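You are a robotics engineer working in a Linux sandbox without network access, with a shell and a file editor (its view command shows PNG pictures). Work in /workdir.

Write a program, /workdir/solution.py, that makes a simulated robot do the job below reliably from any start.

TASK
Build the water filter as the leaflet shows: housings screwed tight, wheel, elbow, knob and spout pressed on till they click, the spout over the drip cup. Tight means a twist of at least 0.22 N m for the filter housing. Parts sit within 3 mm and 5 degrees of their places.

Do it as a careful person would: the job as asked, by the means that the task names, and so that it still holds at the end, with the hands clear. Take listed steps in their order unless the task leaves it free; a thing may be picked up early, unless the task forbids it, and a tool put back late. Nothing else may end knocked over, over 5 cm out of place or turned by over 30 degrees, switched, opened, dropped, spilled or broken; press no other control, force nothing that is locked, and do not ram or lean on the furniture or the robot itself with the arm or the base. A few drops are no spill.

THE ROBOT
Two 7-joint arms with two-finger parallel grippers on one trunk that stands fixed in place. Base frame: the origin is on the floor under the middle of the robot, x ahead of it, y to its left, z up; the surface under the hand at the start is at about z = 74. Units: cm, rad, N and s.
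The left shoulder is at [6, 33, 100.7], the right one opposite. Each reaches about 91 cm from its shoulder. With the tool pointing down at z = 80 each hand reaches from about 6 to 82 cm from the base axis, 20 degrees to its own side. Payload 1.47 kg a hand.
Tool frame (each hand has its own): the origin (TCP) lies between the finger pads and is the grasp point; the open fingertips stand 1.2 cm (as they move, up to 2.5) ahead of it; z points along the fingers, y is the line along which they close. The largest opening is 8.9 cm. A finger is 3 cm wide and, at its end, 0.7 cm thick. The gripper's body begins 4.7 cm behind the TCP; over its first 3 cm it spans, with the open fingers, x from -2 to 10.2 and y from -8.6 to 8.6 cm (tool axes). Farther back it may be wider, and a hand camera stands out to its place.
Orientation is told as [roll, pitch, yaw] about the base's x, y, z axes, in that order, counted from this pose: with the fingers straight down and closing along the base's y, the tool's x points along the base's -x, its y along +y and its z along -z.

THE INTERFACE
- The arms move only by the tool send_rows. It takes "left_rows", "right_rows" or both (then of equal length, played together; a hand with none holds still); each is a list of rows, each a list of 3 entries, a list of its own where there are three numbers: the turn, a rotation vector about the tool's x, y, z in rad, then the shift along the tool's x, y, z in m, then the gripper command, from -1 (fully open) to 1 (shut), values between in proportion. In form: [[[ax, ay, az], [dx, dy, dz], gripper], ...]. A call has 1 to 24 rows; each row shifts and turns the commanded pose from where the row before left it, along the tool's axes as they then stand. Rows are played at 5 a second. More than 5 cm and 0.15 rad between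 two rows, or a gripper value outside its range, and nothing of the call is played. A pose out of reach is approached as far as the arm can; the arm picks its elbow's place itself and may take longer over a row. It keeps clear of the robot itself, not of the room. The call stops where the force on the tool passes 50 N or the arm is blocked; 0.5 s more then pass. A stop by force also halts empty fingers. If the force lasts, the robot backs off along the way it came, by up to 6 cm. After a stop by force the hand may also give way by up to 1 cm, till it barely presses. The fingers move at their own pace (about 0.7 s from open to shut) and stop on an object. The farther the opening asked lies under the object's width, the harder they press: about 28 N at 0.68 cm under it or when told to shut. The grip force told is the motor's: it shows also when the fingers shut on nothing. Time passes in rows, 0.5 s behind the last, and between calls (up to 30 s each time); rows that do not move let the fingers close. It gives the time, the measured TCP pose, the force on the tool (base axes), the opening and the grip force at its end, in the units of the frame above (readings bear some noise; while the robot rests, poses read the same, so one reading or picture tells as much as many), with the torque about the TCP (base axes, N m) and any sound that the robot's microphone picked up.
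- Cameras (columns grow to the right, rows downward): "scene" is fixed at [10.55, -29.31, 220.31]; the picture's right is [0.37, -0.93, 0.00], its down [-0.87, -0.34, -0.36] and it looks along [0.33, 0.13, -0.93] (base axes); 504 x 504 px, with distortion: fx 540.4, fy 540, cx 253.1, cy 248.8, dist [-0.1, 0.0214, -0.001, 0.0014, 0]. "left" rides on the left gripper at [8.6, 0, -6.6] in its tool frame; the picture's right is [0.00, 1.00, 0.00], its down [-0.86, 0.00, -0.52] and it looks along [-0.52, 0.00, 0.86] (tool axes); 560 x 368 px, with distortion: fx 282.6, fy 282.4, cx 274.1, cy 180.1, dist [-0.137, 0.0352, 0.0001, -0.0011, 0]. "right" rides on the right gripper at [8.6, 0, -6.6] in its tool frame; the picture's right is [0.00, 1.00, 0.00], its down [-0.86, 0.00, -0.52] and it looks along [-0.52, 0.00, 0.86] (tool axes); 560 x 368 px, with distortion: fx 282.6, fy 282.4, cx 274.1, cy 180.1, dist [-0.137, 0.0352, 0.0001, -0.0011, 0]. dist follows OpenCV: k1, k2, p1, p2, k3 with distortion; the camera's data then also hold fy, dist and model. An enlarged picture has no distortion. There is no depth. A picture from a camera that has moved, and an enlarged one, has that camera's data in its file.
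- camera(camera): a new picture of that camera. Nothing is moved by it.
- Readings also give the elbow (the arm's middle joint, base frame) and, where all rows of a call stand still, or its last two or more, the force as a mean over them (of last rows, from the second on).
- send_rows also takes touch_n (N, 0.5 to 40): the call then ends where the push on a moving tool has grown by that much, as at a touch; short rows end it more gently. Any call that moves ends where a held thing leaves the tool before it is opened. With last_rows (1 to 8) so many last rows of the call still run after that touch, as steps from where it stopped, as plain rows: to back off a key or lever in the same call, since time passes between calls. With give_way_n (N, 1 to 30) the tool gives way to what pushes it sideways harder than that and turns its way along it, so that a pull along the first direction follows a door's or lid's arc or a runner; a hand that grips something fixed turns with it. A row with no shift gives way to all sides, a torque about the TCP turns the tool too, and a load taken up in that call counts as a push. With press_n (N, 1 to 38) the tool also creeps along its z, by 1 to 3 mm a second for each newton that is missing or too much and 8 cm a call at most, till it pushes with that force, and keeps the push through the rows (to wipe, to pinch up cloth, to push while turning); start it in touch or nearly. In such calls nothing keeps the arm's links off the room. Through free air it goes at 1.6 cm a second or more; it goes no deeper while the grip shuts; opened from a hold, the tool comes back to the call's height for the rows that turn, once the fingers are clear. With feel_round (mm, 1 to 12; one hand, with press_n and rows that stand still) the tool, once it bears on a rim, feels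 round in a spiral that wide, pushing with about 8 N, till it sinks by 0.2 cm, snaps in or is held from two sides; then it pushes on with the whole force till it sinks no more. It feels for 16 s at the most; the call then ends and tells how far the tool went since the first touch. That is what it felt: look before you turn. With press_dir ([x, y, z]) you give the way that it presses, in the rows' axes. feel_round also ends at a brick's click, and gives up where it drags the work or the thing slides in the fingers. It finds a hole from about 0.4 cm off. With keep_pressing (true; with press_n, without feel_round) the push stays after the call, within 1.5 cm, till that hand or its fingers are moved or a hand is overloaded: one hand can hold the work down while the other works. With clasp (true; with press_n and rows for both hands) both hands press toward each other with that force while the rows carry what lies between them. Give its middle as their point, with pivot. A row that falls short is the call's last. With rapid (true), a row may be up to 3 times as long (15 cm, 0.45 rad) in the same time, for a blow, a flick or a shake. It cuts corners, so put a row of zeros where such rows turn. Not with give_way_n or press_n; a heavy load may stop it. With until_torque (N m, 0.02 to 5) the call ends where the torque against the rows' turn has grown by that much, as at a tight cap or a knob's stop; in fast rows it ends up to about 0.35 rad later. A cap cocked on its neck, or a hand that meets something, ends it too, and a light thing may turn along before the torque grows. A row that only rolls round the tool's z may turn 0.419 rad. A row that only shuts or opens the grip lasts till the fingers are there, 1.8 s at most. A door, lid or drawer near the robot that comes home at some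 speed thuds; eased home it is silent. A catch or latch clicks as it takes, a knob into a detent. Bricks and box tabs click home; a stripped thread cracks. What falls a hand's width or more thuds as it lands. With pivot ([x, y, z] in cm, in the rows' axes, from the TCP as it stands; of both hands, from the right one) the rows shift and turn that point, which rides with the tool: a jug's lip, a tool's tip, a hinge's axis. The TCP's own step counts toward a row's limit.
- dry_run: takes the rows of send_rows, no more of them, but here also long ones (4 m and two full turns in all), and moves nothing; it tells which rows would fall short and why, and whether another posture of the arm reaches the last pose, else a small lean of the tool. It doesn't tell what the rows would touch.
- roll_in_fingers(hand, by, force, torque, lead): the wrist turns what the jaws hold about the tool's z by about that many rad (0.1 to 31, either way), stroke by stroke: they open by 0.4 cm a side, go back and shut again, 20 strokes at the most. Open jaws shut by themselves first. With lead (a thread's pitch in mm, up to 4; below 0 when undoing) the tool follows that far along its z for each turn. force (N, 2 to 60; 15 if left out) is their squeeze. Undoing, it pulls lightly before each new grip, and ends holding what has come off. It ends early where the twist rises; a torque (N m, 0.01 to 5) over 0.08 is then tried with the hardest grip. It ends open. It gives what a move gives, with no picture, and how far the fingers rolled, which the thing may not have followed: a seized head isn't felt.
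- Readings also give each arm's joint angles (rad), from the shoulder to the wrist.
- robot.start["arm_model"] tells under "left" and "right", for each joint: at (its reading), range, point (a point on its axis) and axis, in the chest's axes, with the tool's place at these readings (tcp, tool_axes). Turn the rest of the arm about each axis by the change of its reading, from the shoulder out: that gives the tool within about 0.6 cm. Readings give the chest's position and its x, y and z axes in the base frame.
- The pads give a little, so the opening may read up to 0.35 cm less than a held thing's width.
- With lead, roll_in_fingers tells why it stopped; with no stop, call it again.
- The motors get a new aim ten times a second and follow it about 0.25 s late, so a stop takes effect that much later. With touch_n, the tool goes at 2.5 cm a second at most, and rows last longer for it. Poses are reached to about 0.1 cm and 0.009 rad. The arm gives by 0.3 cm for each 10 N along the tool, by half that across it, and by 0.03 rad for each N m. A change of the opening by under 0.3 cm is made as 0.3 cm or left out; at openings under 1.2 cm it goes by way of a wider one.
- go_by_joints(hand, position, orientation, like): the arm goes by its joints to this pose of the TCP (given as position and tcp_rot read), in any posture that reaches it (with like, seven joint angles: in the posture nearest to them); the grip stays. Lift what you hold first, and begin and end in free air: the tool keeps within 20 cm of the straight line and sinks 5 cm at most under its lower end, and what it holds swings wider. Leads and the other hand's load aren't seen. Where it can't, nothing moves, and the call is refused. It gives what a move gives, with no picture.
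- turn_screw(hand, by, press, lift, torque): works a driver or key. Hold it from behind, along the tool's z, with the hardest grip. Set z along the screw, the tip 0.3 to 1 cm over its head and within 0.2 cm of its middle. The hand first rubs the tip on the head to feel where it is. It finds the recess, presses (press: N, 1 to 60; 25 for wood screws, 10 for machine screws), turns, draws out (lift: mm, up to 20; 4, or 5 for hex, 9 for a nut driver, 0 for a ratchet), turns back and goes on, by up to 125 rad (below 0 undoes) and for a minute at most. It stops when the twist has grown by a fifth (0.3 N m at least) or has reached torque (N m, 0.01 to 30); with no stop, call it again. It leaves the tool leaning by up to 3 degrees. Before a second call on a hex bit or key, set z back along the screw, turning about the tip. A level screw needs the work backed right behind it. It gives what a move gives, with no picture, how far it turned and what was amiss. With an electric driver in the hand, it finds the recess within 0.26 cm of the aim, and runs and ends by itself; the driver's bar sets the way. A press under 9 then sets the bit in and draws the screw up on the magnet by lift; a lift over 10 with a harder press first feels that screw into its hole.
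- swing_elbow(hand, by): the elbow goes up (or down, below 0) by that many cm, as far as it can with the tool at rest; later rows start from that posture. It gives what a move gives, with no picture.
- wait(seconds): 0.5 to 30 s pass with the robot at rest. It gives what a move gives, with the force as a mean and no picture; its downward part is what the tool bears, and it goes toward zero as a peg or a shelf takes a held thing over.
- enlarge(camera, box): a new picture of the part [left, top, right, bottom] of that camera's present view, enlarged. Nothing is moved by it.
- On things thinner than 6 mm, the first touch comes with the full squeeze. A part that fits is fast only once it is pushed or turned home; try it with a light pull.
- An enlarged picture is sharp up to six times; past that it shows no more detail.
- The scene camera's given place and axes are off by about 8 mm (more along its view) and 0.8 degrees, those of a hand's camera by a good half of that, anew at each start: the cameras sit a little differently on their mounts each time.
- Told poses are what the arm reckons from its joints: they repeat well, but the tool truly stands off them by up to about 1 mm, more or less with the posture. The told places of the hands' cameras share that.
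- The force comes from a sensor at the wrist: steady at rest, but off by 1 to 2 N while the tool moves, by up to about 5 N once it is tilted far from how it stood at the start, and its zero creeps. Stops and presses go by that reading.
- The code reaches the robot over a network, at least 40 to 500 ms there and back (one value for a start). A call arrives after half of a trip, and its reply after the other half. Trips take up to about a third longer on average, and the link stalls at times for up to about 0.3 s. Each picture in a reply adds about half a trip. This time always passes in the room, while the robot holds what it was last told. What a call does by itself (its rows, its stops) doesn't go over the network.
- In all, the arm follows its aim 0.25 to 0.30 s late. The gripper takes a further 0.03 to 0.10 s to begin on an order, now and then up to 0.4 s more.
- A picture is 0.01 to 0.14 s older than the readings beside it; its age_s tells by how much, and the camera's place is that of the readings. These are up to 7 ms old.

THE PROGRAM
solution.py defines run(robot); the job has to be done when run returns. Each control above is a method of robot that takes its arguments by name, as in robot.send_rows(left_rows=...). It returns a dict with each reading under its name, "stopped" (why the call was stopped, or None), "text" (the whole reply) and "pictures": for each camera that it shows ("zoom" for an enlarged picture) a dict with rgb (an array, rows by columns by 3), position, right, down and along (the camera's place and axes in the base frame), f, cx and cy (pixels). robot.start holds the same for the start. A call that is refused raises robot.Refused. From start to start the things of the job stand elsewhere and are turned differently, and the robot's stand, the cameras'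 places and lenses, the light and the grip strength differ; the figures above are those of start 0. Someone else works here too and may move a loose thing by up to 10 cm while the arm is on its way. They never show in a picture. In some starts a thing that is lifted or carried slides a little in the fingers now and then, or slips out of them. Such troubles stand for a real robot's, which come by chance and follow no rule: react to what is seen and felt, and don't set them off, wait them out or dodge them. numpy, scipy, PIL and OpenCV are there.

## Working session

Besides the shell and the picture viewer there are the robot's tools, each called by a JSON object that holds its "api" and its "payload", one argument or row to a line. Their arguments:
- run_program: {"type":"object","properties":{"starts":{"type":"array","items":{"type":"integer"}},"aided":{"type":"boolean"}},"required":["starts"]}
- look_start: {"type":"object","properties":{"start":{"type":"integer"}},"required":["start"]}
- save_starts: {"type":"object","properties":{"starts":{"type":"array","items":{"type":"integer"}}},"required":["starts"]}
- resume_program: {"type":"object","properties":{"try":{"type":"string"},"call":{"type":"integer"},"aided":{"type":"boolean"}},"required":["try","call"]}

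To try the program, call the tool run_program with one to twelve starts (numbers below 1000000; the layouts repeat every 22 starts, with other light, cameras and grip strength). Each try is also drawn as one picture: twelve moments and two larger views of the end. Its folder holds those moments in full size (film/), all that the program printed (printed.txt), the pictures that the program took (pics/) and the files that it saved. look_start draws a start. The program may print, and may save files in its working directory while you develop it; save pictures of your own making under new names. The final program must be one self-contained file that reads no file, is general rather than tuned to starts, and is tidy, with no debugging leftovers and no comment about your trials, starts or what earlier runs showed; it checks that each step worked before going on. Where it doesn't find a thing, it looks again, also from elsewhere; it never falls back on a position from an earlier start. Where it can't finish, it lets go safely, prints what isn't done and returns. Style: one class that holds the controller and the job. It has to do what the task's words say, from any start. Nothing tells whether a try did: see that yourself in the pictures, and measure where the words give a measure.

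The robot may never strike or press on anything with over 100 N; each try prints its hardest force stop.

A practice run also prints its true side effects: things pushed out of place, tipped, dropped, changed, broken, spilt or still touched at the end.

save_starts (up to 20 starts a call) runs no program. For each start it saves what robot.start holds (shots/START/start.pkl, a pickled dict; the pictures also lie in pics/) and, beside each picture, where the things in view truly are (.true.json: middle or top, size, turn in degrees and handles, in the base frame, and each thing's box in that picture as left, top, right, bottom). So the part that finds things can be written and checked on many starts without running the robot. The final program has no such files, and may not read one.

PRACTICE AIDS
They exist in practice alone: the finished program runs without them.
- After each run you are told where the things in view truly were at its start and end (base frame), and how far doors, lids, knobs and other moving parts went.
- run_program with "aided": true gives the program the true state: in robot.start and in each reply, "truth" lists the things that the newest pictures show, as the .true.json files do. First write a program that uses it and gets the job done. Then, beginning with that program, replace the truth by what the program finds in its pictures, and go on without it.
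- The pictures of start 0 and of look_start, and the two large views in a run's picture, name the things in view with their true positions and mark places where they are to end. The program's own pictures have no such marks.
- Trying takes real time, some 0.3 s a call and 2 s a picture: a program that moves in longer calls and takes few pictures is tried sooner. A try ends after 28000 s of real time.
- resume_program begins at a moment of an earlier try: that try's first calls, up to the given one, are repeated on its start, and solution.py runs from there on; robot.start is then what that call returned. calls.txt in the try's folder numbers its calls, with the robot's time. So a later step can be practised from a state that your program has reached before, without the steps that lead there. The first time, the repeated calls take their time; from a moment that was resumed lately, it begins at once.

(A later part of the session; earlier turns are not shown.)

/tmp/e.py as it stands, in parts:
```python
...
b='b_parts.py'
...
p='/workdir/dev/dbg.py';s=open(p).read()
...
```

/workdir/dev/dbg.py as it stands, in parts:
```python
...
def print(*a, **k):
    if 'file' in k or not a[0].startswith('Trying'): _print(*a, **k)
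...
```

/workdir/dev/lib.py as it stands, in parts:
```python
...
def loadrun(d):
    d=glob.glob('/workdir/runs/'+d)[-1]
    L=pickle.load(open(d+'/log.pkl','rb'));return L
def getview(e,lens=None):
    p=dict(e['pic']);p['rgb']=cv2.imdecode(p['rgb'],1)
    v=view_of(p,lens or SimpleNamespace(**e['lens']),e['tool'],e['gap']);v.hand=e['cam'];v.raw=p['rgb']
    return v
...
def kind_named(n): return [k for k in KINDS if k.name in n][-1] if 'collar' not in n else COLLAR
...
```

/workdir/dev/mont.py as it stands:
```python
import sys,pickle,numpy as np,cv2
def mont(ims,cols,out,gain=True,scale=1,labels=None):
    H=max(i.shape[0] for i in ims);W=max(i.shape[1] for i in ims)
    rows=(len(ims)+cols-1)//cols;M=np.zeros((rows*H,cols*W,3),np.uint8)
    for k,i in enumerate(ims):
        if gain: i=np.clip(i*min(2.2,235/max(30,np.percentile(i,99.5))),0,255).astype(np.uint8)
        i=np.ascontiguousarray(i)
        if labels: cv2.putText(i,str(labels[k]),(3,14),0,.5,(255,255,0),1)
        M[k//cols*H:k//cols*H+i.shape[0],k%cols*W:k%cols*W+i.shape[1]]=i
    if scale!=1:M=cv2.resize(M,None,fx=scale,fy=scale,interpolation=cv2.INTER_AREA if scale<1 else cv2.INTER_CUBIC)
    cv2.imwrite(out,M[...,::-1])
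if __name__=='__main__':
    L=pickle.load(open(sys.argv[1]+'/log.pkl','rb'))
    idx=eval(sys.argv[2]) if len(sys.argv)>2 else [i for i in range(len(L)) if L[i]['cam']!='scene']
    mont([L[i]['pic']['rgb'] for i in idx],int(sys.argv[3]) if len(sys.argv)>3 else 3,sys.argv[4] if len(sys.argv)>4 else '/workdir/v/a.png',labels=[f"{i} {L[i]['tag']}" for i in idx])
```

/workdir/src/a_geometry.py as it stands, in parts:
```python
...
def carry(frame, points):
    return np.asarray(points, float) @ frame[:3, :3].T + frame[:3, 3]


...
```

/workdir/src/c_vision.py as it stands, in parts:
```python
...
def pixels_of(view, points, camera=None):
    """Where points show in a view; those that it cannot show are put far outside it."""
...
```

```bash
cd /workdir/dev && cat pv.py && cat lib.py && grep -n -A40 'TAKE spout' ../runs/031_start24/out.txt | tail -52 | sed 's/  */ /g' | cut -c1-200 | head -40; for n in 23 25; do grep -A40 'TAKE spout' ../runs/031_start$n/out.txt | sed 's/  */ /g' | cut -c1-200 | grep -v -e go_b -e route; done
```

```text
from lib import *
d=sorted(glob.glob('/workdir/runs/'+sys.argv[1]+'*'))[-1];L=pickle.load(open(d+'/log.pkl','rb'))['pics']
idx=eval(sys.argv[2]);cols=int(sys.argv[3]) if len(sys.argv)>3 else 3;mode=sys.argv[4] if len(sys.argv)>4 else ''
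ims=[]
for i in idx:
    e=L[i]
    if e['tool'] is None or 'dist' not in e['pic'] or 'r' in mode: im=cv2.imdecode(e['pic']['rgb'],1)
    else:
        v=getview(e);items=[(STAND.shape if 'stand' in n else NEXT_KIT.shape if 'next' in n else kind_named(n).shape,f) for n,f in e['things']];v.blockers=items;im=draw(v,items,.25)
    if 'c' in mode: im=cv2.resize(im[90:350,135:415],None,fx=2,fy=2,interpolation=cv2.INTER_CUBIC)
    ims.append(im)
mont(ims,cols,'/workdir/v/a.png',labels=[i%len(L) for i in idx])
import glob,pickle,sys
for f in sorted(glob.glob('/workdir/src/[a-d]_*.py')): exec(compile(open(f).read(),f,'exec'))
from mont import mont
np.set_printoptions(precision=3,suppress=True,linewidth=150)
def load(d): return pickle.load(open('/workdir/runs/'+d+'/log.pkl','rb'))
def mkview(e):
    tool=pose(*e['pose']);v=view_of(e['pic'],tool);v.blockers=[(shape_of(fingers(e['r'][e['cam']+'_finger_gap'])),tool,.5)];v.raw=e['pic']['rgb'];v.tag=e['tag'];return v
def draw(v,items,sp=.12,s=1,crop=None):
    im=cv2.resize(v.raw if hasattr(v,'raw') else v.rgb.astype(np.uint8),None,fx=s,fy=s,interpolation=cv2.INTER_CUBIC)
    im=np.clip(im*min(2.2,235/max(30,np.percentile(im,99.5))),0,255).astype(np.uint8);allp=[]
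    for sh,T in items:
        p=visible_edges(v,sh,T,sp)[1];allp.append(p)
        for u in (p+.5)*s-.5: cv2.circle(im,tuple(int(round(a*16)) for a in u),10,(255,0,255),-1,cv2.LINE_AA,4)
    if crop:
        p=np.vstack(allp)
        if len(p):
            c=((p.min(0)+p.max(0))/2+.5)*s;im=cv2.getRectSubPix(im,crop,tuple(map(float,c)))
        else: im=im[:crop[1],:crop[0]]
    return im
def tri(vs,uv):
    A=np.zeros((3,3));b=np.zeros(3)
    for v,u in zip(vs,uv):
        K=np.array([[v.focal[0],0,v.middle[0]],[0,v.focal[1],v.middle[1]],[0,0,1]])
        n=cv2.undistortPoints(np.array(u,float).reshape(1,1,2),K,np.array(v.dist)).ravel();d=unit(camera_in(v)[:3,:3]@np.r_[n,1]);M=np.eye(3)-np.outer(d,d);A+=M;b+=M@camera_in(v)[:3,3]
    return np.linalg.solve(A,b)
def onz(v,u,z):
    K=np.array([[v.focal[0],0,v.middle[0]],[0,v.focal[1],v.middle[1]],[0,0,1]])
    n=cv2.undistortPoints(np.array(u,float).reshape(-1,1,2),K,np.array(v.dist)).reshape(-1,2);d=np.c_[n,np.ones(len(n))]@camera_in(v)[:3,:3].T;c=camera_in(v)[:3,3];return c+d*(z-c[2])/d[:,2:]
import time
def loadrun(d):
    d=glob.glob('/workdir/runs/'+d)[-1]
    L=pickle.load(open(d+'/log.pkl','rb'));return L
def getview(e,lens=None):
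    p=dict(e['pic']);p['rgb']=cv2.imdecode(p['rgb'],1)
    v=view_of(p,lens or SimpleNamespace(**e['lens']),e['tool'],e['gap']);v.hand=e['cam'];v.raw=p['rgb']
    return v
def survey(n,cal=True):
    L=loadrun('01[12]_start%d'%n);ls={}
    for h in HANDS:
        e=[e for e in L['pics'] if e['cam']==h][3];ls[h]=lens_of({**e['pic'],'rgb':cv2.imdecode(e['pic']['rgb'],1)},e['tool'])
        if cal:ls[h].error=pickle.load(open('/workdir/dev/cal.pkl','rb'))[n,h]
    return L,[getview(e,ls[e['cam']]) for e in L['pics']],ls
KINDS=[BASE,RING,SEDIMENT,CARBON,MINERAL,CAP,HOUSING,BAR,KNOB,WHEEL,ELBOW,COLLAR,CUP,GRID,SPOUT]
def kind_named(n): return [k for k in KINDS if k.name in n][-1] if 'collar' not in n else COLLAR
def truthpose(t):
    k=kind_named(t['name']);c=np.array(t['centre']);y=np.radians(t['yaw'])
    if k is BASE:return k,yawed((*c[:2],TABLE),y)@pose((0,3.55,0))
    s=k.shape.skin;mid=(s.min(0)+s.max(0))/2
    if t['tilt']>45:return k,yawed(c,y)@pose(axes=turn(-Y*np.pi/2))@pose(-mid)
    return k,yawed(c,y)@pose(-mid)
996-516 send r {'touch_n': 6} p [ 66.42 -16.95 86.78] F [-0.2 0.6 0. ] M [-0.09 -0.04 -0.01] g 5.93 0.1 
997-517 pic 114 right
998- refit base [ 0.04 -0.05 0. ] 0.83
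999- refit spout collar [0.08 0.09 0.3 ] 0.8
1000- PLACED spout collar [13.49 2.07 3.1 ] tilt 1.9 yaw -45.0 0.8
1001- TRUE [13.55 1.91 3.8 ] z [2.8 4.7] tilt 0 yaw 44.0
1002- SEATED spout collar
1003-518 send r p [ 66.41 -16.95 86.75] F [-0.2 0.6 0.3] M [-0.11 -0.02 -0.01] g 5.93 0.0 
1004- CHECKPOINT spout collar call 518 t 1219.3 /workdir/ck/31_35_102_66_-17_87_1219.gz
1005- TAKE drip cup right cost 0.3 lean 0 w 5.82 [ 56.04 -35.53 74. ]
--
1104: TAKE spout right cost 0.4 lean 0 w 1.2 [ 71.09 -27.45 74.9 ]
1105-570 send r p [ 30.96 -35.5 101.63] F [-0.3 0.2 0.1] M [-0.03 -0.06 0.01] g 3.63 0.1 
1106- route left 152
1107-571 go_b l p [ 54.04 16.03 104.97] F [-0.1 0.1 -0.5] M [ 0.01 -0.01 0.01] g 7.57 0.0 
1108-572 go_b l p [ 30.95 35.51 101.64] F [ 0. 0. -0.4] M [ 0.04 -0.01 0.01] g 7.57 0.0 
1109- route right 118
1110-573 go_b r p [ 52.28 -33.3 105.19] F [-0.8 0. 0. ] M [ 0. -0.14 0. ] g 3.63 0.1 
1111-574 go_b r p [ 71.15 -27.45 93.41] F [-0.7 0.5 0.6] M [-0.07 -0.12 0. ] g 3.63 0.1 
1112-575 pic 126 right
1113- refit spout [-0.01 -0.35 0. ] 0.7
1114-576 send r {'touch_n': 12} p [ 71.03 -27.86 89.89] F [-0.5 0.5 0.5] M [-0.1 -0.08 0.01] g 3.63 0.1 
1115-577 send r {'touch_n': 6} p [ 71.07 -27.73 86.36] F [-0.7 0.2 0. ] M [-0.04 -0.11 0.01] g 3.63 0.1 
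1116-578 send r p [ 71.07 -27.71 86.38] F [-0.8 0.4 -0.1] M [-0.04 -0.1 0. ] g 1.21 24.7 
1117-579 send r {'touch_n': 15} p [ 71.07 -27.67 93.38] F [-0.6 0.4 0.1] M [-0.05 -0.11 0. ] g 1.21 24.8 
1118- route right 30
1119-580 go_b r p [ 66.94 -16.66 92.96] F [-0.6 0.4 0.1] M [-0.06 -0.12 0. ] g 1.21 24.7 
1120-581 pic 127 right
1121- refit base [-0.06 -0.06 0. ] 0.76
1122- load [ 0.04 0.16 -0.01] [-0.01 0. 0. ] 0.67
1123- load [-0.07 0.23 0.1 ] [-0.02 -0.01 0. ] 0.69
1124- off [-0.08 0.13 -4.24]
1125-582 send r {'touch_n': 8} p [ 66.82 -16.77 90.59] F [-0.3 0.1 -0.1] M [-0.03 -0.09 0. ] g 1.21 24.9 
1126-583 pic 128 right
1127- refit base [-0. -0.01 0. ] 0.78
1128- load [ 0.03 0.01 -0.01] [0. 0. 0.] 0.63
1129- load [-0.23 0.08 0.24] [-0.01 -0.02 -0.01] 0.7
1130- off [ 0.25 0.02 -1.62]
1131-584 send r {'touch_n': 8} p [ 66.81 -16.79 90.88] F [-0.7 0. 0.3] M [ 0. -0.13 0. ] g 1.21 25.0 
1132-585 send r {'touch_n': 5} p [ 66.93 -16.83 90.33] F [-1.2 0.3 -0.1] M [-0.06 -0.16 -0.02] g 1.21 25.0 stopped in row 7 (right hand): TOUCH
 TAKE spout collar right cost 3.6 lean 0 w 3.54 [ 74.24 -20.56 74. ]
498 send r p [64.27 -4.85 96.67] F [-0.4 -0.5 1.1] M [0.13 0.14 0.09] g 5.93 0.0 
501 pic 106 right
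 refit spout collar [-0.02 -0.06 0. ] 0.79
502 send r {'touch_n': 12} p [ 74.21 -20.66 80.07] F [-0.3 0.1 0.3] M [-0.02 -0.02 0.03] g 5.93 0.0 
503 send r {'touch_n': 6} p [ 74.28 -20.64 76.82] F [-0.3 0.3 0.1] M [-0.06 -0.02 0.02] g 5.93 0.2 
504 send r p [ 74.27 -20.63 76.81] F [-0.2 0.2 0.2] M [-0.05 0. 0.02] g 3.56 26.4 
505 send r {'touch_n': 15} p [ 74.28 -20.57 83.75] F [-0.4 0.1 -0.1] M [-0.03 -0.03 0.02] g 3.56 26.5 
508 pic 107 right
 refit base [-0.15 0.16 0. ] 0.72
 load [ 0.04 0.01 -0.01] [ 0. -0.01 0. ] 0.53
 load [-0.02 0.01 -0. ] [-0. -0.04 -0. ] 0.54
 off [-0.2 0.17 -4.79]
509 send r {'touch_n': 8} p [ 66.71 -21.99 81.91] F [-0.3 0.3 0. ] M [-0.06 -0.02 0.02] g 3.56 26.6 
510 pic 108 right
 refit base [-0.06 0.01 0. ] 0.75
 load [-0.01 0.02 -0.03] [ 0. -0. -0.] 0.52
 load [ 0.04 0. -0.08] [-0. -0. 0.] 0.54
 off [ 0.02 0.06 -2.34]
511 send r {'touch_n': 8} p [ 66.81 -21.9 81.83] F [-0.4 0.2 0.2] M [-0.06 -0.03 0.02] g 3.56 26.7 
512 send r {'touch_n': 5} p [ 66.85 -22. 79.63] F [ 2. -1.4 0.5] M [-0.04 -0.05 0.03] g 3.56 26.9 stopped in row 15 (right hand): TOUCH
 height [ 0.11 -0.08 0.06]
513 send r p [ 66.74 -21.93 79.61] F [-0.2 0.2 0.3] M [-0.05 0.01 0.02] g 5.07 0.1 
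514 send r {'touch_n': 6} p [ 66.86 -21.97 86.63] F [-0.2 0.3 0.2] M [-0.06 0. 0.02] g 5.07 0.0 
515 pic 109 right
 refit base [ 0.02 -0.03 0. ] 0.75
 refit spout collar [ 0.01 -0.07 0.19] 0.73
 PLACED spout collar [13.66 2.01 2.99] tilt 1.5 yaw -135.0 0.73
 TRUE [13.5 1.85 3.8 ] z [2.8 4.7] tilt 0 yaw 337.0
 SEATED spout collar
516 send r p [ 66.86 -21.97 86.61] F [-0.4 0.4 0.3] M [-0.07 -0.02 0.01] g 5.07 0.1 
 CHECKPOINT spout collar call 516 t 1375.7 /workdir/ck/31_36_102_67_-22_87_1376.gz
 TAKE drip cup right cost 0.1 lean 0 w 5.82 [ 46.62 -15.1 74. ]
517 send r p [ 66.87 -21.98 86.61] F [-0.3 0.3 0.2] M [-0.06 -0.02 0.02] g 8.16 0.0 
--
 TAKE spout right cost 1.9 lean 15 w 1.2 [ 69.74 -47.03 74.9 ]
553 send r p [ 56.48 -22.06 86.29] F [-0.2 0.4 0.1] M [-0.07 0.01 0.01] g 3.64 0.1 
556 pic 118 right
 refit spout [-0.03 -0.27 0. ] 0.76
557 send r {'touch_n': 12} p [ 69.71 -46.79 90.15] F [-0.1 0.1 0.3] M [-0.02 0.01 0.03] g 3.64 0.0 
558 send r {'touch_n': 6} p [ 69.62 -46.91 86.74] F [ 0.1 -0.1 0.6] M [0.02 0.04 0.02] g 3.64 0.2 
559 send r p [ 69.63 -46.89 86.74] F [ 0.3 -0.2 0.3] M [ 0.02 -0.04 0.02] g 1.2 26.8 
560 send r {'touch_n': 15} p [ 69.63 -46.9 93.75] F [ 0. 0.1 -0.2] M [-0.03 0.02 0.02] g 1.2 26.9 
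562 pic 119 right
 refit base [-0.02 -0.03 0. ] 0.7
 load [-0.02 -0.07 -0. ] [0.01 0. 0. ] 0.63
 load [-0.01 -0.2 -0.01] [ 0.02 -0. 0.01] 0.71
 off [ 0.07 0.18 -4.23]
563 send r {'touch_n': 8} p [ 66.48 -22.03 91.02] F [ 0.1 0.2 -0.3] M [-0.05 0.04 0.02] g 1.2 26.8 
564 pic 120 right
 refit base [0.01 0.02 0. ] 0.71
 load [-0.05 -0.02 0. ] [ 0. -0. 0.] 0.73
 load [-0.07 -0.05 0.01] [ 0. -0.01 -0. ] 0.75
 off [-0.11 -0.02 -1.95]
565 send r {'touch_n': 8} p [ 66.34 -22.07 90.95] F [ 0. 0.4 -0.5] M [-0.06 0.02 0.01] g 1.2 26.4 
566 send r {'touch_n': 5} p [ 66.38 -22.01 90.91] F [-0.1 0.4 -0.2] M [-0.07 0.01 0.01] g 1.2 27.1 stopped in row 4 (right hand): TOUCH
 height [0.01 0.04 1.84]
567 send r {'press_n': 8, 'feel_round': 3} p [ 66.58 -22.42 89.23] F [-0.6 0.4 1.5] M [-0.05 0.06 0.01] g 1.2 27.1 the right tool went since the first touch: [0.16, -0.41, -1.67] stopped in row 3 (rig
 height 0.16180124063666312
568 send r {'press_n': 16} p [ 66.79 -22.33 89.16] F [-2.4 -0.2 14.1] M [-0.12 0.21 0.01] g 1.2 27.4 
569 send r {'press_n': 22} p [ 66.65 -22.12 88.85] F [-8.1 1.3 19.8] M [-0.36 0.17 -0.15] g 1.2 27.1 heard: snap heard: snap
570 send r p [ 66.64 -22.11 88.84] F [0. 0.4 0.1] M [-0.07 0.02 0. ] g 3.59 0.0 
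571 send r {'touch_n': 6} p [ 66.64 -22.7 94.41] F [-0.2 0.3 -0.2] M [-0.06 -0.01 0. ] g 3.59 0.2 
572 pic 121 right
 refit base [-0.02 -0.01 0. ] 0.67
 refit spout [-0.06 0.36 -0.44] 0.72
 PLACED spout [13.23 1.94 2.81] tilt 0.7 yaw 2.3 0.72
 SEATED spout
573 send r p [ 66.65 -22.68 94.39] F [-0.1 0.3 -0.1] M [-0.06 0.01 0. ] g 3.59 0.0 
 CHECKPOINT spout call 573 t 1498.0 /workdir/ck/31_36_102_67_-23_94_1498.gz
 TAKE spout collar right cost 2.3 lean 15 w 3.54 [ 47.56 -16.84 74. ]
456 send r p [65.38 -0.65 97.2 ] F [-0.7 0.7 0. ] M [-0.1 -0.09 0.02] g 5.92 0.1 
460 pic 101 right
 refit spout collar [ 0.34 -0.03 0. ] 0.76
461 send r {'touch_n': 12} p [ 47.43 -16.92 80.51] F [-0.3 0.5 0. ] M [-0.07 -0.05 0.01] g 5.92 0.0 
462 send r {'touch_n': 6} p [ 47.44 -16.84 76.98] F [-0.2 0.6 -0.1] M [-0.08 -0.04 0. ] g 5.92 0.1 
463 send r p [ 47.45 -16.85 76.99] F [-0.4 0.4 0.1] M [-0.07 -0.07 0. ] g 3.56 27.4 
464 send r {'touch_n': 15} p [ 47.45 -16.86 83.95] F [-0.5 0.6 0. ] M [-0.09 -0.07 0. ] g 3.56 28.0 
467 pic 102 right
 refit base [-0.17 0.09 0. ] 0.72
 load [ 0.17 0.02 -0.01] [ 0. -0. 0.] 0.52
 load [ 0.13 -0. 0.05] [ 0.01 -0.02 -0. ] 0.54
 off [-0.15 0.34 -4.73]
468 send r {'touch_n': 8} p [ 66.96 -17.06 82.16] F [-0.5 0.6 -0.2] M [-0.1 -0.07 -0.02] g 3.56 27.8 
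469 pic 103 right
 refit base [ 0.01 -0.02 0. ] 0.74
 load [ 0.01 0.01 -0.01] [ 0. 0. -0.] 0.54
 load [ 0.03 -0.01 -0.01] [ 0. -0.01 -0. ] 0.55
 off [-0.15 -0.06 -2.34]
470 send r {'touch_n': 8} p [ 66.7 -17.08 82.15] F [-0.3 0.6 -0.2] M [-0.1 -0.04 -0.02] g 3.56 27.6 
471 send r {'touch_n': 5} p [ 66.88 -17.12 79.79] F [-0.6 0.6 0.3] M [-0.12 -0.08 -0.02] g 3.56 28.0 stopped in row 15 (right hand): TOUCH
 height [ 0.06 0.01 -0.02]
472 send r p [ 66.89 -17.11 79.79] F [-0.7 0.6 0.1] M [-0.1 -0.1 -0.02] g 4.52 0.0 
473 send r {'touch_n': 6} p [ 66.91 -17.12 86.78] F [-0.6 0.3 0.2] M [-0.08 -0.09 -0.03] g 4.52 0.1 
474 pic 104 right
 refit base [ 0.01 -0.03 0. ] 0.77
 refit spout collar [ 0.03 -0.05 -0.03] 0.73
 PLACED spout collar [13.64 2.03 2.77] tilt 1.2 yaw -150.0 0.73
 TRUE [13.6 1.95 3.8 ] z [2.8 4.7] tilt 0 yaw 204.0
 SEATED spout collar
475 send r p [ 66.91 -17.12 86.77] F [-0.5 0.4 -0.1] M [-0.08 -0.08 -0.03] g 4.52 0.1 
 CHECKPOINT spout collar call 475 t 1136.4 /workdir/ck/31_35_102_67_-17_87_1136.gz
 TAKE drip cup left cost 0.3 lean 0 w 5.82 [ 38.76 -10.77 74. ]
476 send l p [ 30.98 35.51 101.65] F [ 0.1 -0.1 0.5] M [ 0.04 0.02 -0.02] g 8.16 0.1 
--
 TAKE spout right cost 1.7 lean 15 w 1.2 [ 69.18 -41.63 74.9 ]
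529 send r p [ 31.02 -35.5 101.65] F [-0.4 0.3 0. ] M [-0.05 -0.07 0. ] g 3.56 0.0 
534 pic 116 right
 refit spout [-0.05 -0.11 0. ] 0.86
535 send r {'touch_n': 12} p [ 69.16 -41.2 90.28] F [-0.6 0.4 0. ] M [-0.05 -0.08 0.05] g 3.56 0.0 
536 send r {'touch_n': 6} p [ 69.12 -41.22 86.61] F [-0.5 0.4 0.1] M [-0.04 -0.07 0.06] g 3.56 0.0 
537 send r p [ 69.13 -41.22 86.64] F [-0.1 0.3 0.5] M [-0.03 -0.08 0.05] g 1.2 28.1 
538 send r {'touch_n': 15} p [ 69.1 -41.22 93.67] F [-0.7 0.6 -0.3] M [-0.08 -0.11 0.06] g 1.2 27.9 
540 pic 117 right
 refit base [-0.05 0.03 0. ] 0.64
 load [ 0.02 -0. 0. ] [ 0. -0. 0.] 0.56
 load [-0.27 -0.17 -0.07] [ 0.02 -0.03 -0.03] 0.65
 off [-0.24 0.18 -4.38]
541 send r {'touch_n': 8} p [ 66.51 -17.16 90.73] F [-0.5 0.4 -0.5] M [-0.06 -0.11 0. ] g 1.2 28.2 
542 pic 118 right
 refit base [-0. 0.03 0. ] 0.67
 load [ 0.05 -0.07 -0. ] [ 0.01 -0. 0. ] 0.7
 load [ 0.01 -0.01 0.01] [ 0. -0. -0.01] 0.67
 off [-0.02 0.16 -1.85]
543 send r {'touch_n': 8} p [ 66.43 -17.03 90.85] F [-0.6 0.5 -0.6] M [-0.07 -0.11 0. ] g 1.2 27.6 
544 send r {'touch_n': 5} p [ 66.47 -17.04 90.8 ] F [-0.4 0.5 -0.3] M [-0.07 -0.08 0. ] g 1.2 27.8 stopped in row 4 (right hand): TOUCH
 height [-0.04 -0.02 1.92]
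545 send r {'press_n': 8, 'feel_round': 3} p [ 66.53 -16.81 90.67] F [-2.5 -1.8 8.3] M [-0.24 0.1 0.02] g 1.2 27.5 the right tool went since the first touch: [0.03, 0.22, -0.11]
 height 1.793306448898548
546 send r {'touch_n': 15} p [ 66.48 -16.67 91.25] F [-0.6 0.7 -0.3] M [-0.1 -0.12 -0.01] g 1.2 28.3 
547 pic 119 right
 refit base [0.01 0. 0. ] 0.68
 load [ 0.03 0.01 -0. ] [0. 0. 0.] 0.54
 load [ 0.3 0.09 -0.14] [-0.01 0.03 -0.02] 0.65
 off [ 0.36 -0.53 -2.44]
548 send r {'touch_n': 8} p [ 66.42 -17.12 90.68] F [-0.5 0.3 -0.3] M [-0.05 -0.09 0. ] g 1.2 27.6 
549 pic 120 right
 refit base [0.01 0.01 0. ] 0.67
```

```bash
cd /workdir/dev && python pv.py 031_start24 "[126,127,128,132]" 2 && cp ../v/a.png ../v/b.png && python pv.py 031_start26 "[88,89]" 2 r
```

```text
(no output)
```

View /workdir/v/b.png

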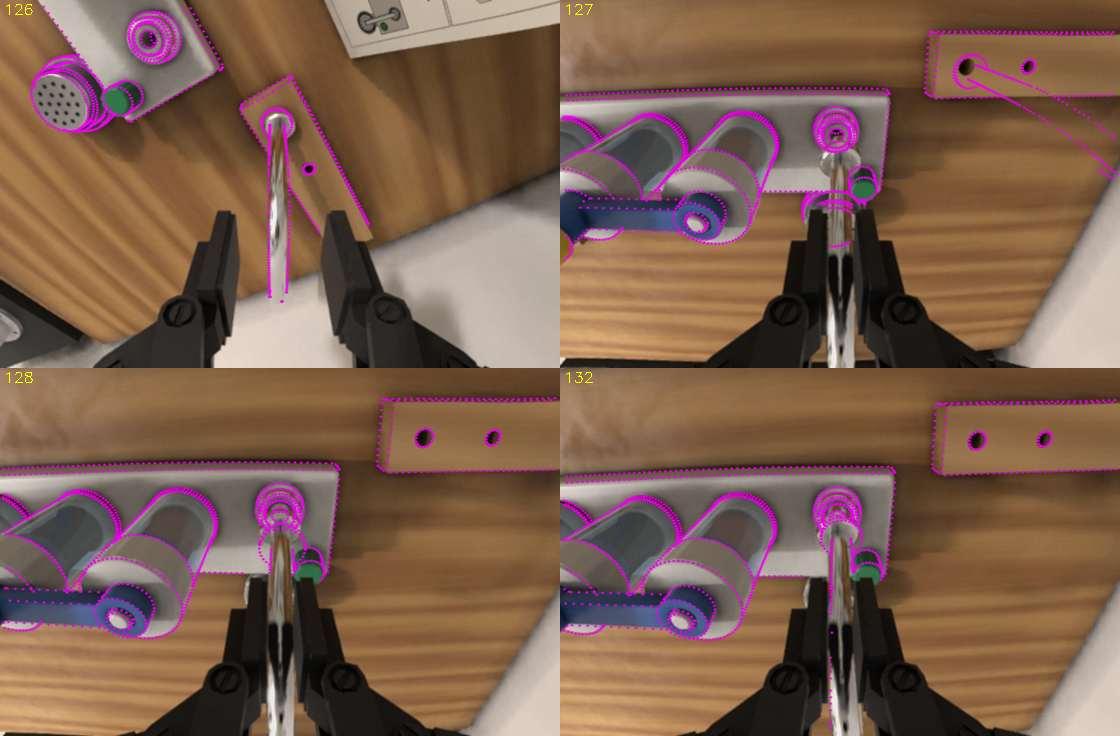

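View /workdir/v/a.png

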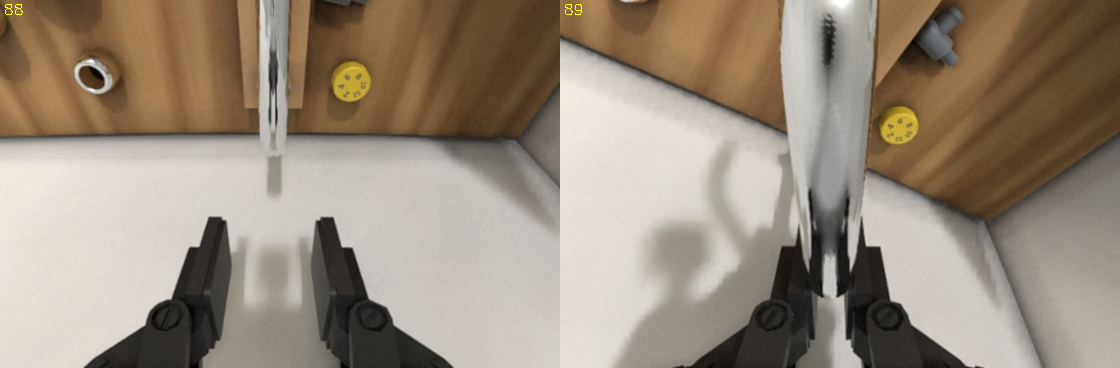

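```bash
cd /workdir/dev && sed -n 1132,1153p ../runs/031_start24/out.txt | sed 's/  */ /g' | cut -c1-420; sed -n 1168p ../runs/031_start24/out.txt; grep -A12 '^547 pic' ../runs/031_start25/out.txt | tail -3;  grep -A16 '^549 pic' ../runs/031_start25/out.txt | cut -c1-300; cat > t1.py <<'E'
from lib import *
for r,idx in (('031_start24',range(126,134)),('031_start23',range(118,122)),('031_start25',range(116,122)),('031_start27',(87,88)),('031_start28',(95,96))):
    L=loadrun(r)['pics']
    for i in idx:
        print(r,i,[t for t in L[i]['truth'] if t['name']=='filter spout'][:1])
E
python t1.py | cut -c1-330
```

```text
585 send r {'touch_n': 5} p [ 66.93 -16.83 90.33] F [-1.2 0.3 -0.1] M [-0.06 -0.16 -0.02] g 1.21 25.0 stopped in row 7 (right hand): TOUCH
 height [ 0.07 -0.03 1.36]
586 send r {'press_n': 8, 'feel_round': 3} p [ 66.88 -16.96 90.01] F [-1.8 -0.1 6.5] M [-0.07 0.01 -0.01] g 1.21 25.0 the right tool went since the first touch: [-0.07, -0.13, -0.3]
 height 1.0420817805005527
587 send r {'touch_n': 15} p [ 66.84 -17. 91.41] F [-0.7 0.6 -0.3] M [-0.09 -0.14 0. ] g 1.21 25.0 
588 pic 129 right
 refit base [0.03 0. 0. ] 0.76
 load [ 0.06 -0.04 0. ] [ 0.01 -0. 0. ] 0.66
 load [ 0.12 -0.17 -0.08] [0.03 0.01 0.02] 0.68
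 off [-0.02 0.1 -2.44]
589 send r {'touch_n': 8} p [ 66.76 -16.81 90.91] F [-0.4 0. 0.2] M [ 0.01 -0.1 -0.01] g 1.21 25.5 
590 pic 130 right
 refit base [-0.05 -0. 0. ] 0.78
 load [-0.11 -0.05 0.01] [ 0. -0. -0.] 0.66
 load [-0.07 -0.06 0.03] [ 0.01 -0. 0. ] 0.67
 off [ 0.04 -0.07 -1.93]
591 send r {'touch_n': 8} p [ 66.82 -16.91 90.87] F [-0.4 0. 0.1] M [ 0. -0.08 -0.01] g 1.21 25.2 
592 send r {'touch_n': 5} p [ 66.8 -16.82 90.01] F [-0.7 0.5 0.7] M [-0.04 -0.05 -0.01] g 1.21 24.8 stopped in row 8 (right hand): TOUCH
 height [-0.01 -0.09 1.03]
593 send r {'press_n': 8, 'feel_round': 3} p [ 66.95 -17.01 89.73] F [-2.1 0.4 7.9] M [-0.05 0.05 0.01] g 1.21 24.6 the right tool went since the first touch: [0.1, -0.21, -0.27]
 height 0.7500472729085175
594 send r {'touch_n': 15} p [ 66.82 -17.07 91.45] F [-0.3 0. -0.1] M [ 0. -0.08 0. ] g 1.21 24.9 
600 send r {'press_n': 8, 'feel_round': 3} p [ 66.96 -16.61  88.85] F [0.1 0.1 0.6] M [-0.01  0.02  0.01] g 0.0 17.7 the right tool went since the first touch: [-0.09, 0.24, -0.87] stopped in row 3 (right hand): the held thing left the tool
    off [ 0.23 -0.01 -1.83]
550 send r {'touch_n': 8} p [ 66.74 -17.17  90.73] F [-0.6  0.6 -0.3] M [-0.09 -0.1   0.  ] g 1.2 27.6 
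551 send r {'touch_n': 5} p [ 66.7  -17.09  90.63] F [-1.1  0.6  0.3] M [-0.06 -0.02  0.01] g 1.2 28.4 stopped in row 4 (right hand): TOUCH
549 pic 120 right
    refit base [0.01 0.01 0.  ] 0.67
    load [0.17 0.   0.01] [-0.  0.  0.] 0.64
    load [ 0.08  0.01 -0.02] [-0.  0.  0.] 0.64
    off [ 0.23 -0.01 -1.83]
550 send r {'touch_n': 8} p [ 66.74 -17.17  90.73] F [-0.6  0.6 -0.3] M [-0.09 -0.1   0.  ] g 1.2 27.6 
551 send r {'touch_n': 5} p [ 66.7  -17.09  90.63] F [-1.1  0.6  0.3] M [-0.06 -0.02  0.01] g 1.2 28.4 stopped in row 4 (right hand): TOUCH
    height [ 0.09 -0.07  1.78]
552 send r {'press_n': 8, 'feel_round': 3} p [ 66.79 -17.02  89.03] F [-1.2  0.1  1.5] M [-0.12 -0.08  0.  ] g 1.2 28.3 the right tool went since the first touch: [0.04, 0.04, -1.61] stopped in row 3 (right hand): it sank and bears again, or is held from two sides
    height 0.1747439702145357
553 send r {'press_n': 16} p [ 66.97 -16.94  88.95] F [-3.1 -0.5 14.2] M [-0.21  0.11 -0.01] g 1.2 28.0 
554 send r {'press_n': 22} p [ 66.82 -16.98  88.85] F [-10.1  -3.2  20.9] M [-0.17  0.06  0.04] g 1.2 28.3 heard: snap heard: snap
555 send r  p [ 66.65 -17.04  88.84] F [-0.8  0.6  0. ] M [-0.08 -0.12  0.  ] g 3.6 0.1 
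556 send r {'touch_n': 6} p [ 67.01 -17.16  94.34] F [-0.6  0.6  0.1] M [-0.09 -0.09 -0.01] g 3.6 0.1 
557 pic 121 right
    refit base [-0.03 -0.01  0.  ] 0.69
    refit spout [-0.01 -0.26 -0.27] 0.73
031_start24 126 []
031_start24 127 []
031_start24 128 []
031_start24 129 []
031_start24 130 []
031_start24 131 []
031_start24 132 []
031_start24 133 []
031_start23 118 []
031_start23 119 []
031_start23 120 []
031_start23 121 []
031_start25 116 []
031_start25 117 []
031_start25 118 []
031_start25 119 []
031_start25 120 []
031_start25 121 []
031_start27 87 []
031_start27 88 []
031_start28 95 []
031_start28 96 []
```

```bash
cd /workdir/dev && cat > t1.py <<'E'
from lib import *
ims=[]
for r,idx in (('031_start24',range(127,133)),('031_start23',(119,120)),('031_start25',(117,118,120)),('031_start27',(88,))):
    L=loadrun(r)['pics']
    for i in idx:
        im=cv2.imdecode(L[i]['pic']['rgb'],1)
        ims.append(cv2.resize(im[100:240,230:330],None,fx=2.4,fy=2.4,interpolation=cv2.INTER_CUBIC))
mont(ims,6,'/workdir/v/a.png',labels=list(range(len(ims))))
E
python t1.py
```

```text
(no output)
```

View /workdir/v/a.png

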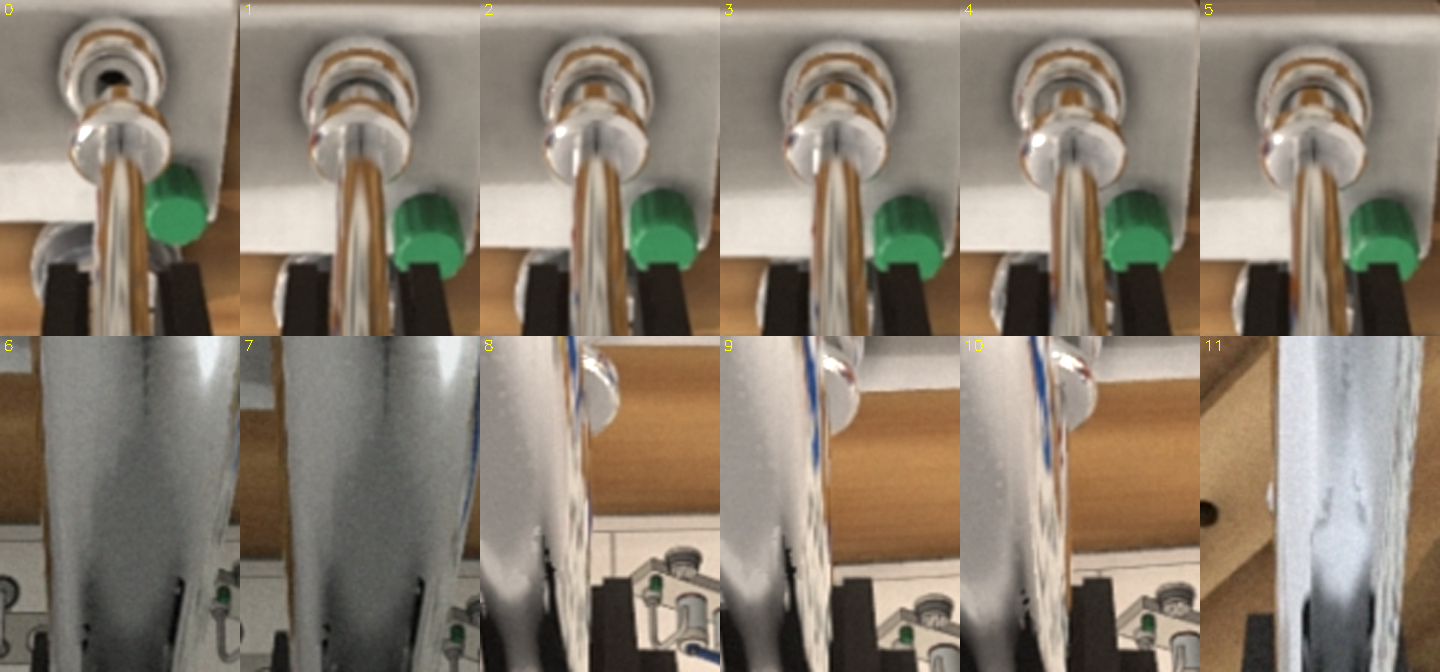

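```bash
cd /workdir && awk '/FAILURE/{f=1} f' runs/031_start28/out.txt | grep -v -e go_b -e route -e ' pic ' -e 'refit' -e found -e SEATS| sed 's/  */ /g' | cut -c1-200 | sed -n 8,50p; grep -h 'PLACED sealing' runs/031_*/out.txt | awk '{printf "%s/%s ", $(NF-3), $NF}'
```

```text
 FALLEN spout [ 67.6 -31.65 76.72] tilt 92.0 0.73
 TRUE ([74.9, -18.0, 75.0], 0)
 DRAW elbow 6.4 [ 3.9 -2.25 0. ]
447 send r p [ 72.88 -33.67 97.07] F [ 0.2 -0.1 0.7] M [0.07 0.03 0.01] g 4.01 0.1 
450 send r p [ 76.5 -36.3 85.54] F [0. 0.3 0.2] M [-0.04 0. 0.02] g 0.0 21.4 
451 send r {'touch_n': 8} p [ 76.43 -36.27 80. ] F [0. 0.3 0.3] M [-0.04 0. 0.03] g 0.0 21.4 
452 send r {'touch_n': 2} p [ 76.52 -36.34 78.23] F [0.1 0.3 0.7] M [-0.03 0.01 0.02] g 0.0 21.5 stopped in row 15 (right hand): TOUCH
453 send r {'press_n': 3} p [ 78.38 -37.43 78.2 ] F [0.1 0.3 2.1] M [0.01 0. 0.03] g 0.0 21.6 right hand out of reach, approached as far as the arm can: row 10 (row 10: the arm is stretched; short by 
454 send r {'touch_n': 8} p [ 78.22 -37.53 82.71] F [0. 0.3 0.1] M [-0.04 0. 0.02] g 0.0 21.5 right hand out of reach, approached as far as the arm can: row 3 (row 3: the arm is stretched; short by 2.
455 send r p [ 78.22 -37.52 82.71] F [0. 0.3 0.1] M [-0.03 0.01 0.02] g 5.0 0.0 
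 FALLEN elbow [ 75.95 -35.5 74.96] tilt 88.0 0.56
 TRUE
 DRAW elbow 6.9 [2.5 0. 0. ]
462 send r p [ 72.92 -31.11 96.47] F [0.1 0. 0.6] M [0.01 0.03 0.02] g 4.01 0.1 
465 send r p [ 76.35 -35.93 85.56] F [0.1 0.2 0.3] M [-0.03 0.01 0.03] g 0.0 20.6 
466 send r {'touch_n': 8} p [ 76.44 -35.96 79.98] F [0. 0.2 0.7] M [-0.03 0.01 0.03] g 0.0 20.9 
467 send r {'touch_n': 2} p [ 76.44 -35.97 78.26] F [0.1 0.2 1. ] M [-0.01 0.01 0.03] g 0.0 20.1 stopped in row 15 (right hand): TOUCH
468 send r {'press_n': 3} p [ 78.2 -36. 78.24] F [-0.2 0.1 2.5] M [-0.02 0.03 0.04] g 0.0 20.4 right hand out of reach, approached as far as the arm can: row 9 (row 9: the arm is stretched; short by 0
469 send r {'touch_n': 8} p [ 78.17 -35.96 80.39] F [0. 0.1 0.3] M [-0.01 0.01 0.02] g 0.0 20.0 right hand out of reach, approached as far as the arm can: row 2 (row 2: the arm is stretched; short by 
470 send r p [ 78.18 -35.96 80.4 ] F [0. 0.1 0.3] M [-0.01 0.01 0.02] g 5.04 0.0 
 FALLEN elbow [ 76.31 -35.05 75.01] tilt 89.0 0.57
 TRUE
 DRAW elbow 6.6 [ 3.9 -2.25 0. ]
477 send r p [ 71.43 -28.46 96.54] F [ 0.2 -0.4 0.7] M [0.07 0.04 0.03] g 4.05 0.0 
480 send r p [ 76.76 -35.51 85.57] F [0. 0.1 0.3] M [-0.02 0. 0.03] g 0.0 20.2 
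481 send r {'touch_n': 8} p [ 76.8 -35.45 80. ] F [0.1 0.3 0.4] M [-0.04 0.02 0.02] g 0.0 20.1 
482 send r {'touch_n': 2} p [ 76.83 -35.66 78.25] F [0.1 0.2 1. ] M [-0.01 0.01 0.02] g 0.0 19.7 stopped in row 15 (right hand): TOUCH
483 send r {'press_n': 3} p [ 78.3 -36.62 78.16] F [-0.1 -0.1 0.4] M [0. 0. 0.02] g 0.0 20.0 right hand out of reach, approached as far as the arm can: row 8 (row 8: the arm is stretched; short by 0.1
484 send r {'touch_n': 8} p [ 78.17 -36.51 81.61] F [0.2 0.2 0.3] M [-0.02 0.03 0.03] g 0.0 19.4 right hand out of reach, approached as far as the arm can: row 2 (row 2: the arm is stretched; short by
485 send r p [ 78.17 -36.51 81.63] F [0.1 0.1 0.4] M [-0.01 0.02 0.03] g 5.04 0.0 
 FALLEN elbow [ 76.2 -34.86 75.05] tilt 90.0 0.55
 TRUE
 DRAW elbow 7.4 [ 3.9 -2.25 0. ]
492 send r p [ 73.19 -30.3 96.51] F [ 0.1 -0.3 0.5] M [0.06 0.03 0.02] g 4.05 0.1 
495 send r p [ 76.62 -35.27 85.54] F [0.3 0.1 0.3] M [-0.02 0.05 0.02] g 0.0 20.0 
496 send r {'touch_n': 8} p [ 76.63 -35.29 80.03] F [0.3 0.1 0.4] M [-0.02 0.04 0.03] g 0.0 19.8 
497 send r {'touch_n': 2} p [ 76.65 -35.51 78.23] F [ 0.2 -0.3 0.6] M [0.03 0.03 0.02] g 0.0 19.9 stopped in row 15 (right hand): TOUCH
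498 send r {'press_n': 3} p [ 78.42 -36.57 78.21] F [0.2 0.1 2.4] M [0. 0.03 0.02] g 0.0 20.5 right hand out of reach, approached as far as the arm can: row 10 (row 10: the arm is stretched; short by 
499 send r {'touch_n': 8} p [ 78.19 -36.47 81.57] F [ 0.3 -0.2 0.3] M [0.02 0.04 0.03] g 0.0 19.2 right hand out of reach, approached as far as the arm can: row 2 (row 2: the arm is stretched; short b
500 send r p [ 78.19 -36.5 81.54] F [ 0.3 -0.2 0.3] M [0.02 0.05 0.02] g 5.04 0.1 
 FALLEN elbow [ 75.96 -34.62 75.09] tilt 85.0 0.62
 TRUE
 DRAW elbow 7.6 [ 2.25 -3.9 0. ]
2.5/0.71 0.5/0.8 1.3/0.73 3.2/0.72 6.2/0.6 1.4/0.74 4.7/0.61 3.3/0.6 14.9/0.66 3.7/0.63 6.1/0.67 1.3/0.66 9.1/0.84 2.5/0.62 1.1/0.63 2.9/0.54 8.3/0.53 4.4/0.54 11.5/0.95 5.4/0.56 11.1/0.93 6.3/0.65 2.0/0.61 15.1/0.91 6.5/0.68 11.8/0.52 6.2/0.53 6.4/0.58 2.2/0.63 
```

```bash
cd /workdir && awk '/FAILURE/{f=1} f' runs/031_start29/out.txt | grep -v -e go_b -e route -e 'refit [^k]' -e found -e SEATS| sed 's/  */ /g' | cut -c1-200 | head -40
```

```text
 FAILURE the right arm was stopped on its way
396 send r p [ 59.24 -20.67 84.69] F [-0.7 -0.8 0.4] M [ 0.1 -0.11 0. ] g 3.21 0.0 
397 send r {'touch_n': 15} p [ 59.27 -20.6 91.7 ] F [-0.5 -0.9 0.4] M [ 0.11 -0.09 -0.01] g 3.21 0.0 
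399 pic 87 right
401 pic 88 right
403 pic 89 right
 FALLEN knob [ 58.39 -20.9 76.52] tilt 176.0 0.7
 TRUE
 STAGE knob 17.3 [43.01 0. 75.42]
 TAKE knob right cost 11.4 lean 105 w 2.34 [ 58.39 -20.83 77.51]
404 send r p [54.08 -9.73 95.25] F [-0.9 -1.2 -0.3] M [ 0.12 -0.14 0.08] g 4.67 0.0 
407 pic 90 right
 refit knob [-0.05 0.01 0. ] 0.6
408 send r {'touch_n': 12} p [ 56.21 -20.35 81.65] F [-1.1 -0.6 0.4] M [0.01 0. 0.1 ] g 4.67 0.2 
409 send r {'touch_n': 6} p [ 56.18 -20.73 78.26] F [-0.8 -0.5 0.4] M [0. 0.02 0.07] g 4.67 0.1 
410 send r p [ 56.18 -20.73 78.27] F [-0.9 -0.3 0.5] M [0. 0.03 0.04] g 2.4 27.7 
411 send r {'touch_n': 15} p [ 56.17 -20.73 85.2 ] F [-1. -0.6 0.2] M [ 0. -0.01 0.09] g 2.4 28.0 
415 pic 91 right
 load [ 0.07 -0. 0.01] [-0. 0. -0.] 0.75
 load [0.03 0.01 0.05] [0. 0.03 0.01] 0.77
416 send r {'touch_n': 8} p [42.29 0.01 78.21] F [-0.7 -0.7 -0.2] M [ 0.1 -0.12 0.03] g 2.4 28.2 
417 send r {'touch_n': 5} p [42.41 0.03 77.38] F [-0.8 -0.6 0.6] M [ 0.05 -0.14 0.02] g 2.4 27.5 stopped in row 7 (right hand): TOUCH
 height [0.09 0.02 0.02]
418 send r p [42.4 0.03 77.38] F [-1.1 -0.7 0.3] M [ 0.08 -0.16 0.03] g 4.67 0.1 
419 send r {'touch_n': 6} p [42.34 0.04 84.38] F [-1. -0.5 0.4] M [ 0.05 -0.14 0.01] g 4.67 0.0 
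420 pic 92 right
 refit knob [0.05 0.01 0. ] 0.7
 TAKE knob right cost 5.9 lean 75 w 2.34 [43.06 0.01 75.17]
421 send r p [42.33 0.05 84.35] F [-0.7 -0.8 0.2] M [ 0.1 -0.1 0.03] g 4.67 0.0 
423 pic 93 right
 refit knob [0.18 0.13 0. ] 0.81
424 send r {'touch_n': 12} p [45.9 -0.03 80.81] F [-0.8 -0.8 -0.3] M [ 0.11 -0.11 -0.04] g 4.67 0.1 
425 send r {'touch_n': 6} p [45.9 0.01 77.27] F [-0.8 -0.4 0.1] M [ 0.05 -0.14 -0.02] g 4.67 0.0 
426 send r p [45.91 0. 77.29] F [-0.7 -0.6 0. ] M [ 0.08 -0.11 -0.02] g 2.35 27.7 
427 send r {'touch_n': 15} p [45.88 -0.02 84.34] F [-0.9 -0.8 -0.1] M [ 0.1 -0.14 -0.04] g 2.35 28.2 
431 pic 94 right
 load [-0.02 0. 0. ] [-0. -0. -0.] 0.4
 load [-0.02 0. 0.01] [-0. 0.01 -0. ] 0.39
 off [ 0.1 -0.06 -3.96]
432 send r {'touch_n': 8} p [ 60.51 -19.85 81.39] F [-0.9 -1.3 -0.3] M [ 0.02 -0.07 0.24] g 2.35 28.2 
```

```bash
cd /workdir/dev && cat > cr.py <<'E'
from lib import *
# python cr.py run "[idx]" name cols [scale]: crops round the known thing of that name (or a point)
L=loadrun(sys.argv[1])['pics'];ims=[];idx=eval(sys.argv[2]);sc=float(sys.argv[5]) if len(sys.argv)>5 else 2.5
for i in idx:
    e=L[i];v=getview(e)
    if sys.argv[3][0]=='(':p=np.array(eval(sys.argv[3]),float)
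    else:
        fs=[f for n,f in e['things'] if sys.argv[3] in n];p=carry(fs[0],kind_named([n for n,f in e['things'] if sys.argv[3] in n][0]).middle)
    u=pixels_of(v,p[None])[0].clip(0,600);w=int(250/sc)
    ims.append(cv2.resize(cv2.getRectSubPix(v.raw,(w,w),tuple(map(float,u))),(250,250),interpolation=cv2.INTER_CUBIC))
mont(ims,int(sys.argv[4]),'/workdir/v/a.png',labels=idx)
E
python cr.py 031_start29 "[87,88,89,90]" "(58.4,-20.9,76.5)" 4 && cp ../v/a.png ../v/b.png;  python cr.py 031_start29 "[91,92,93,94,95,96,97,98]" knob 4; python -c "
import cv2,numpy as np
a=cv2.imread('/workdir/v/b.png');b=cv2.imread('/workdir/v/a.png');cv2.imwrite('/workdir/v/a.png',np.vstack([a,b]))"
```

```text
(no output)
```

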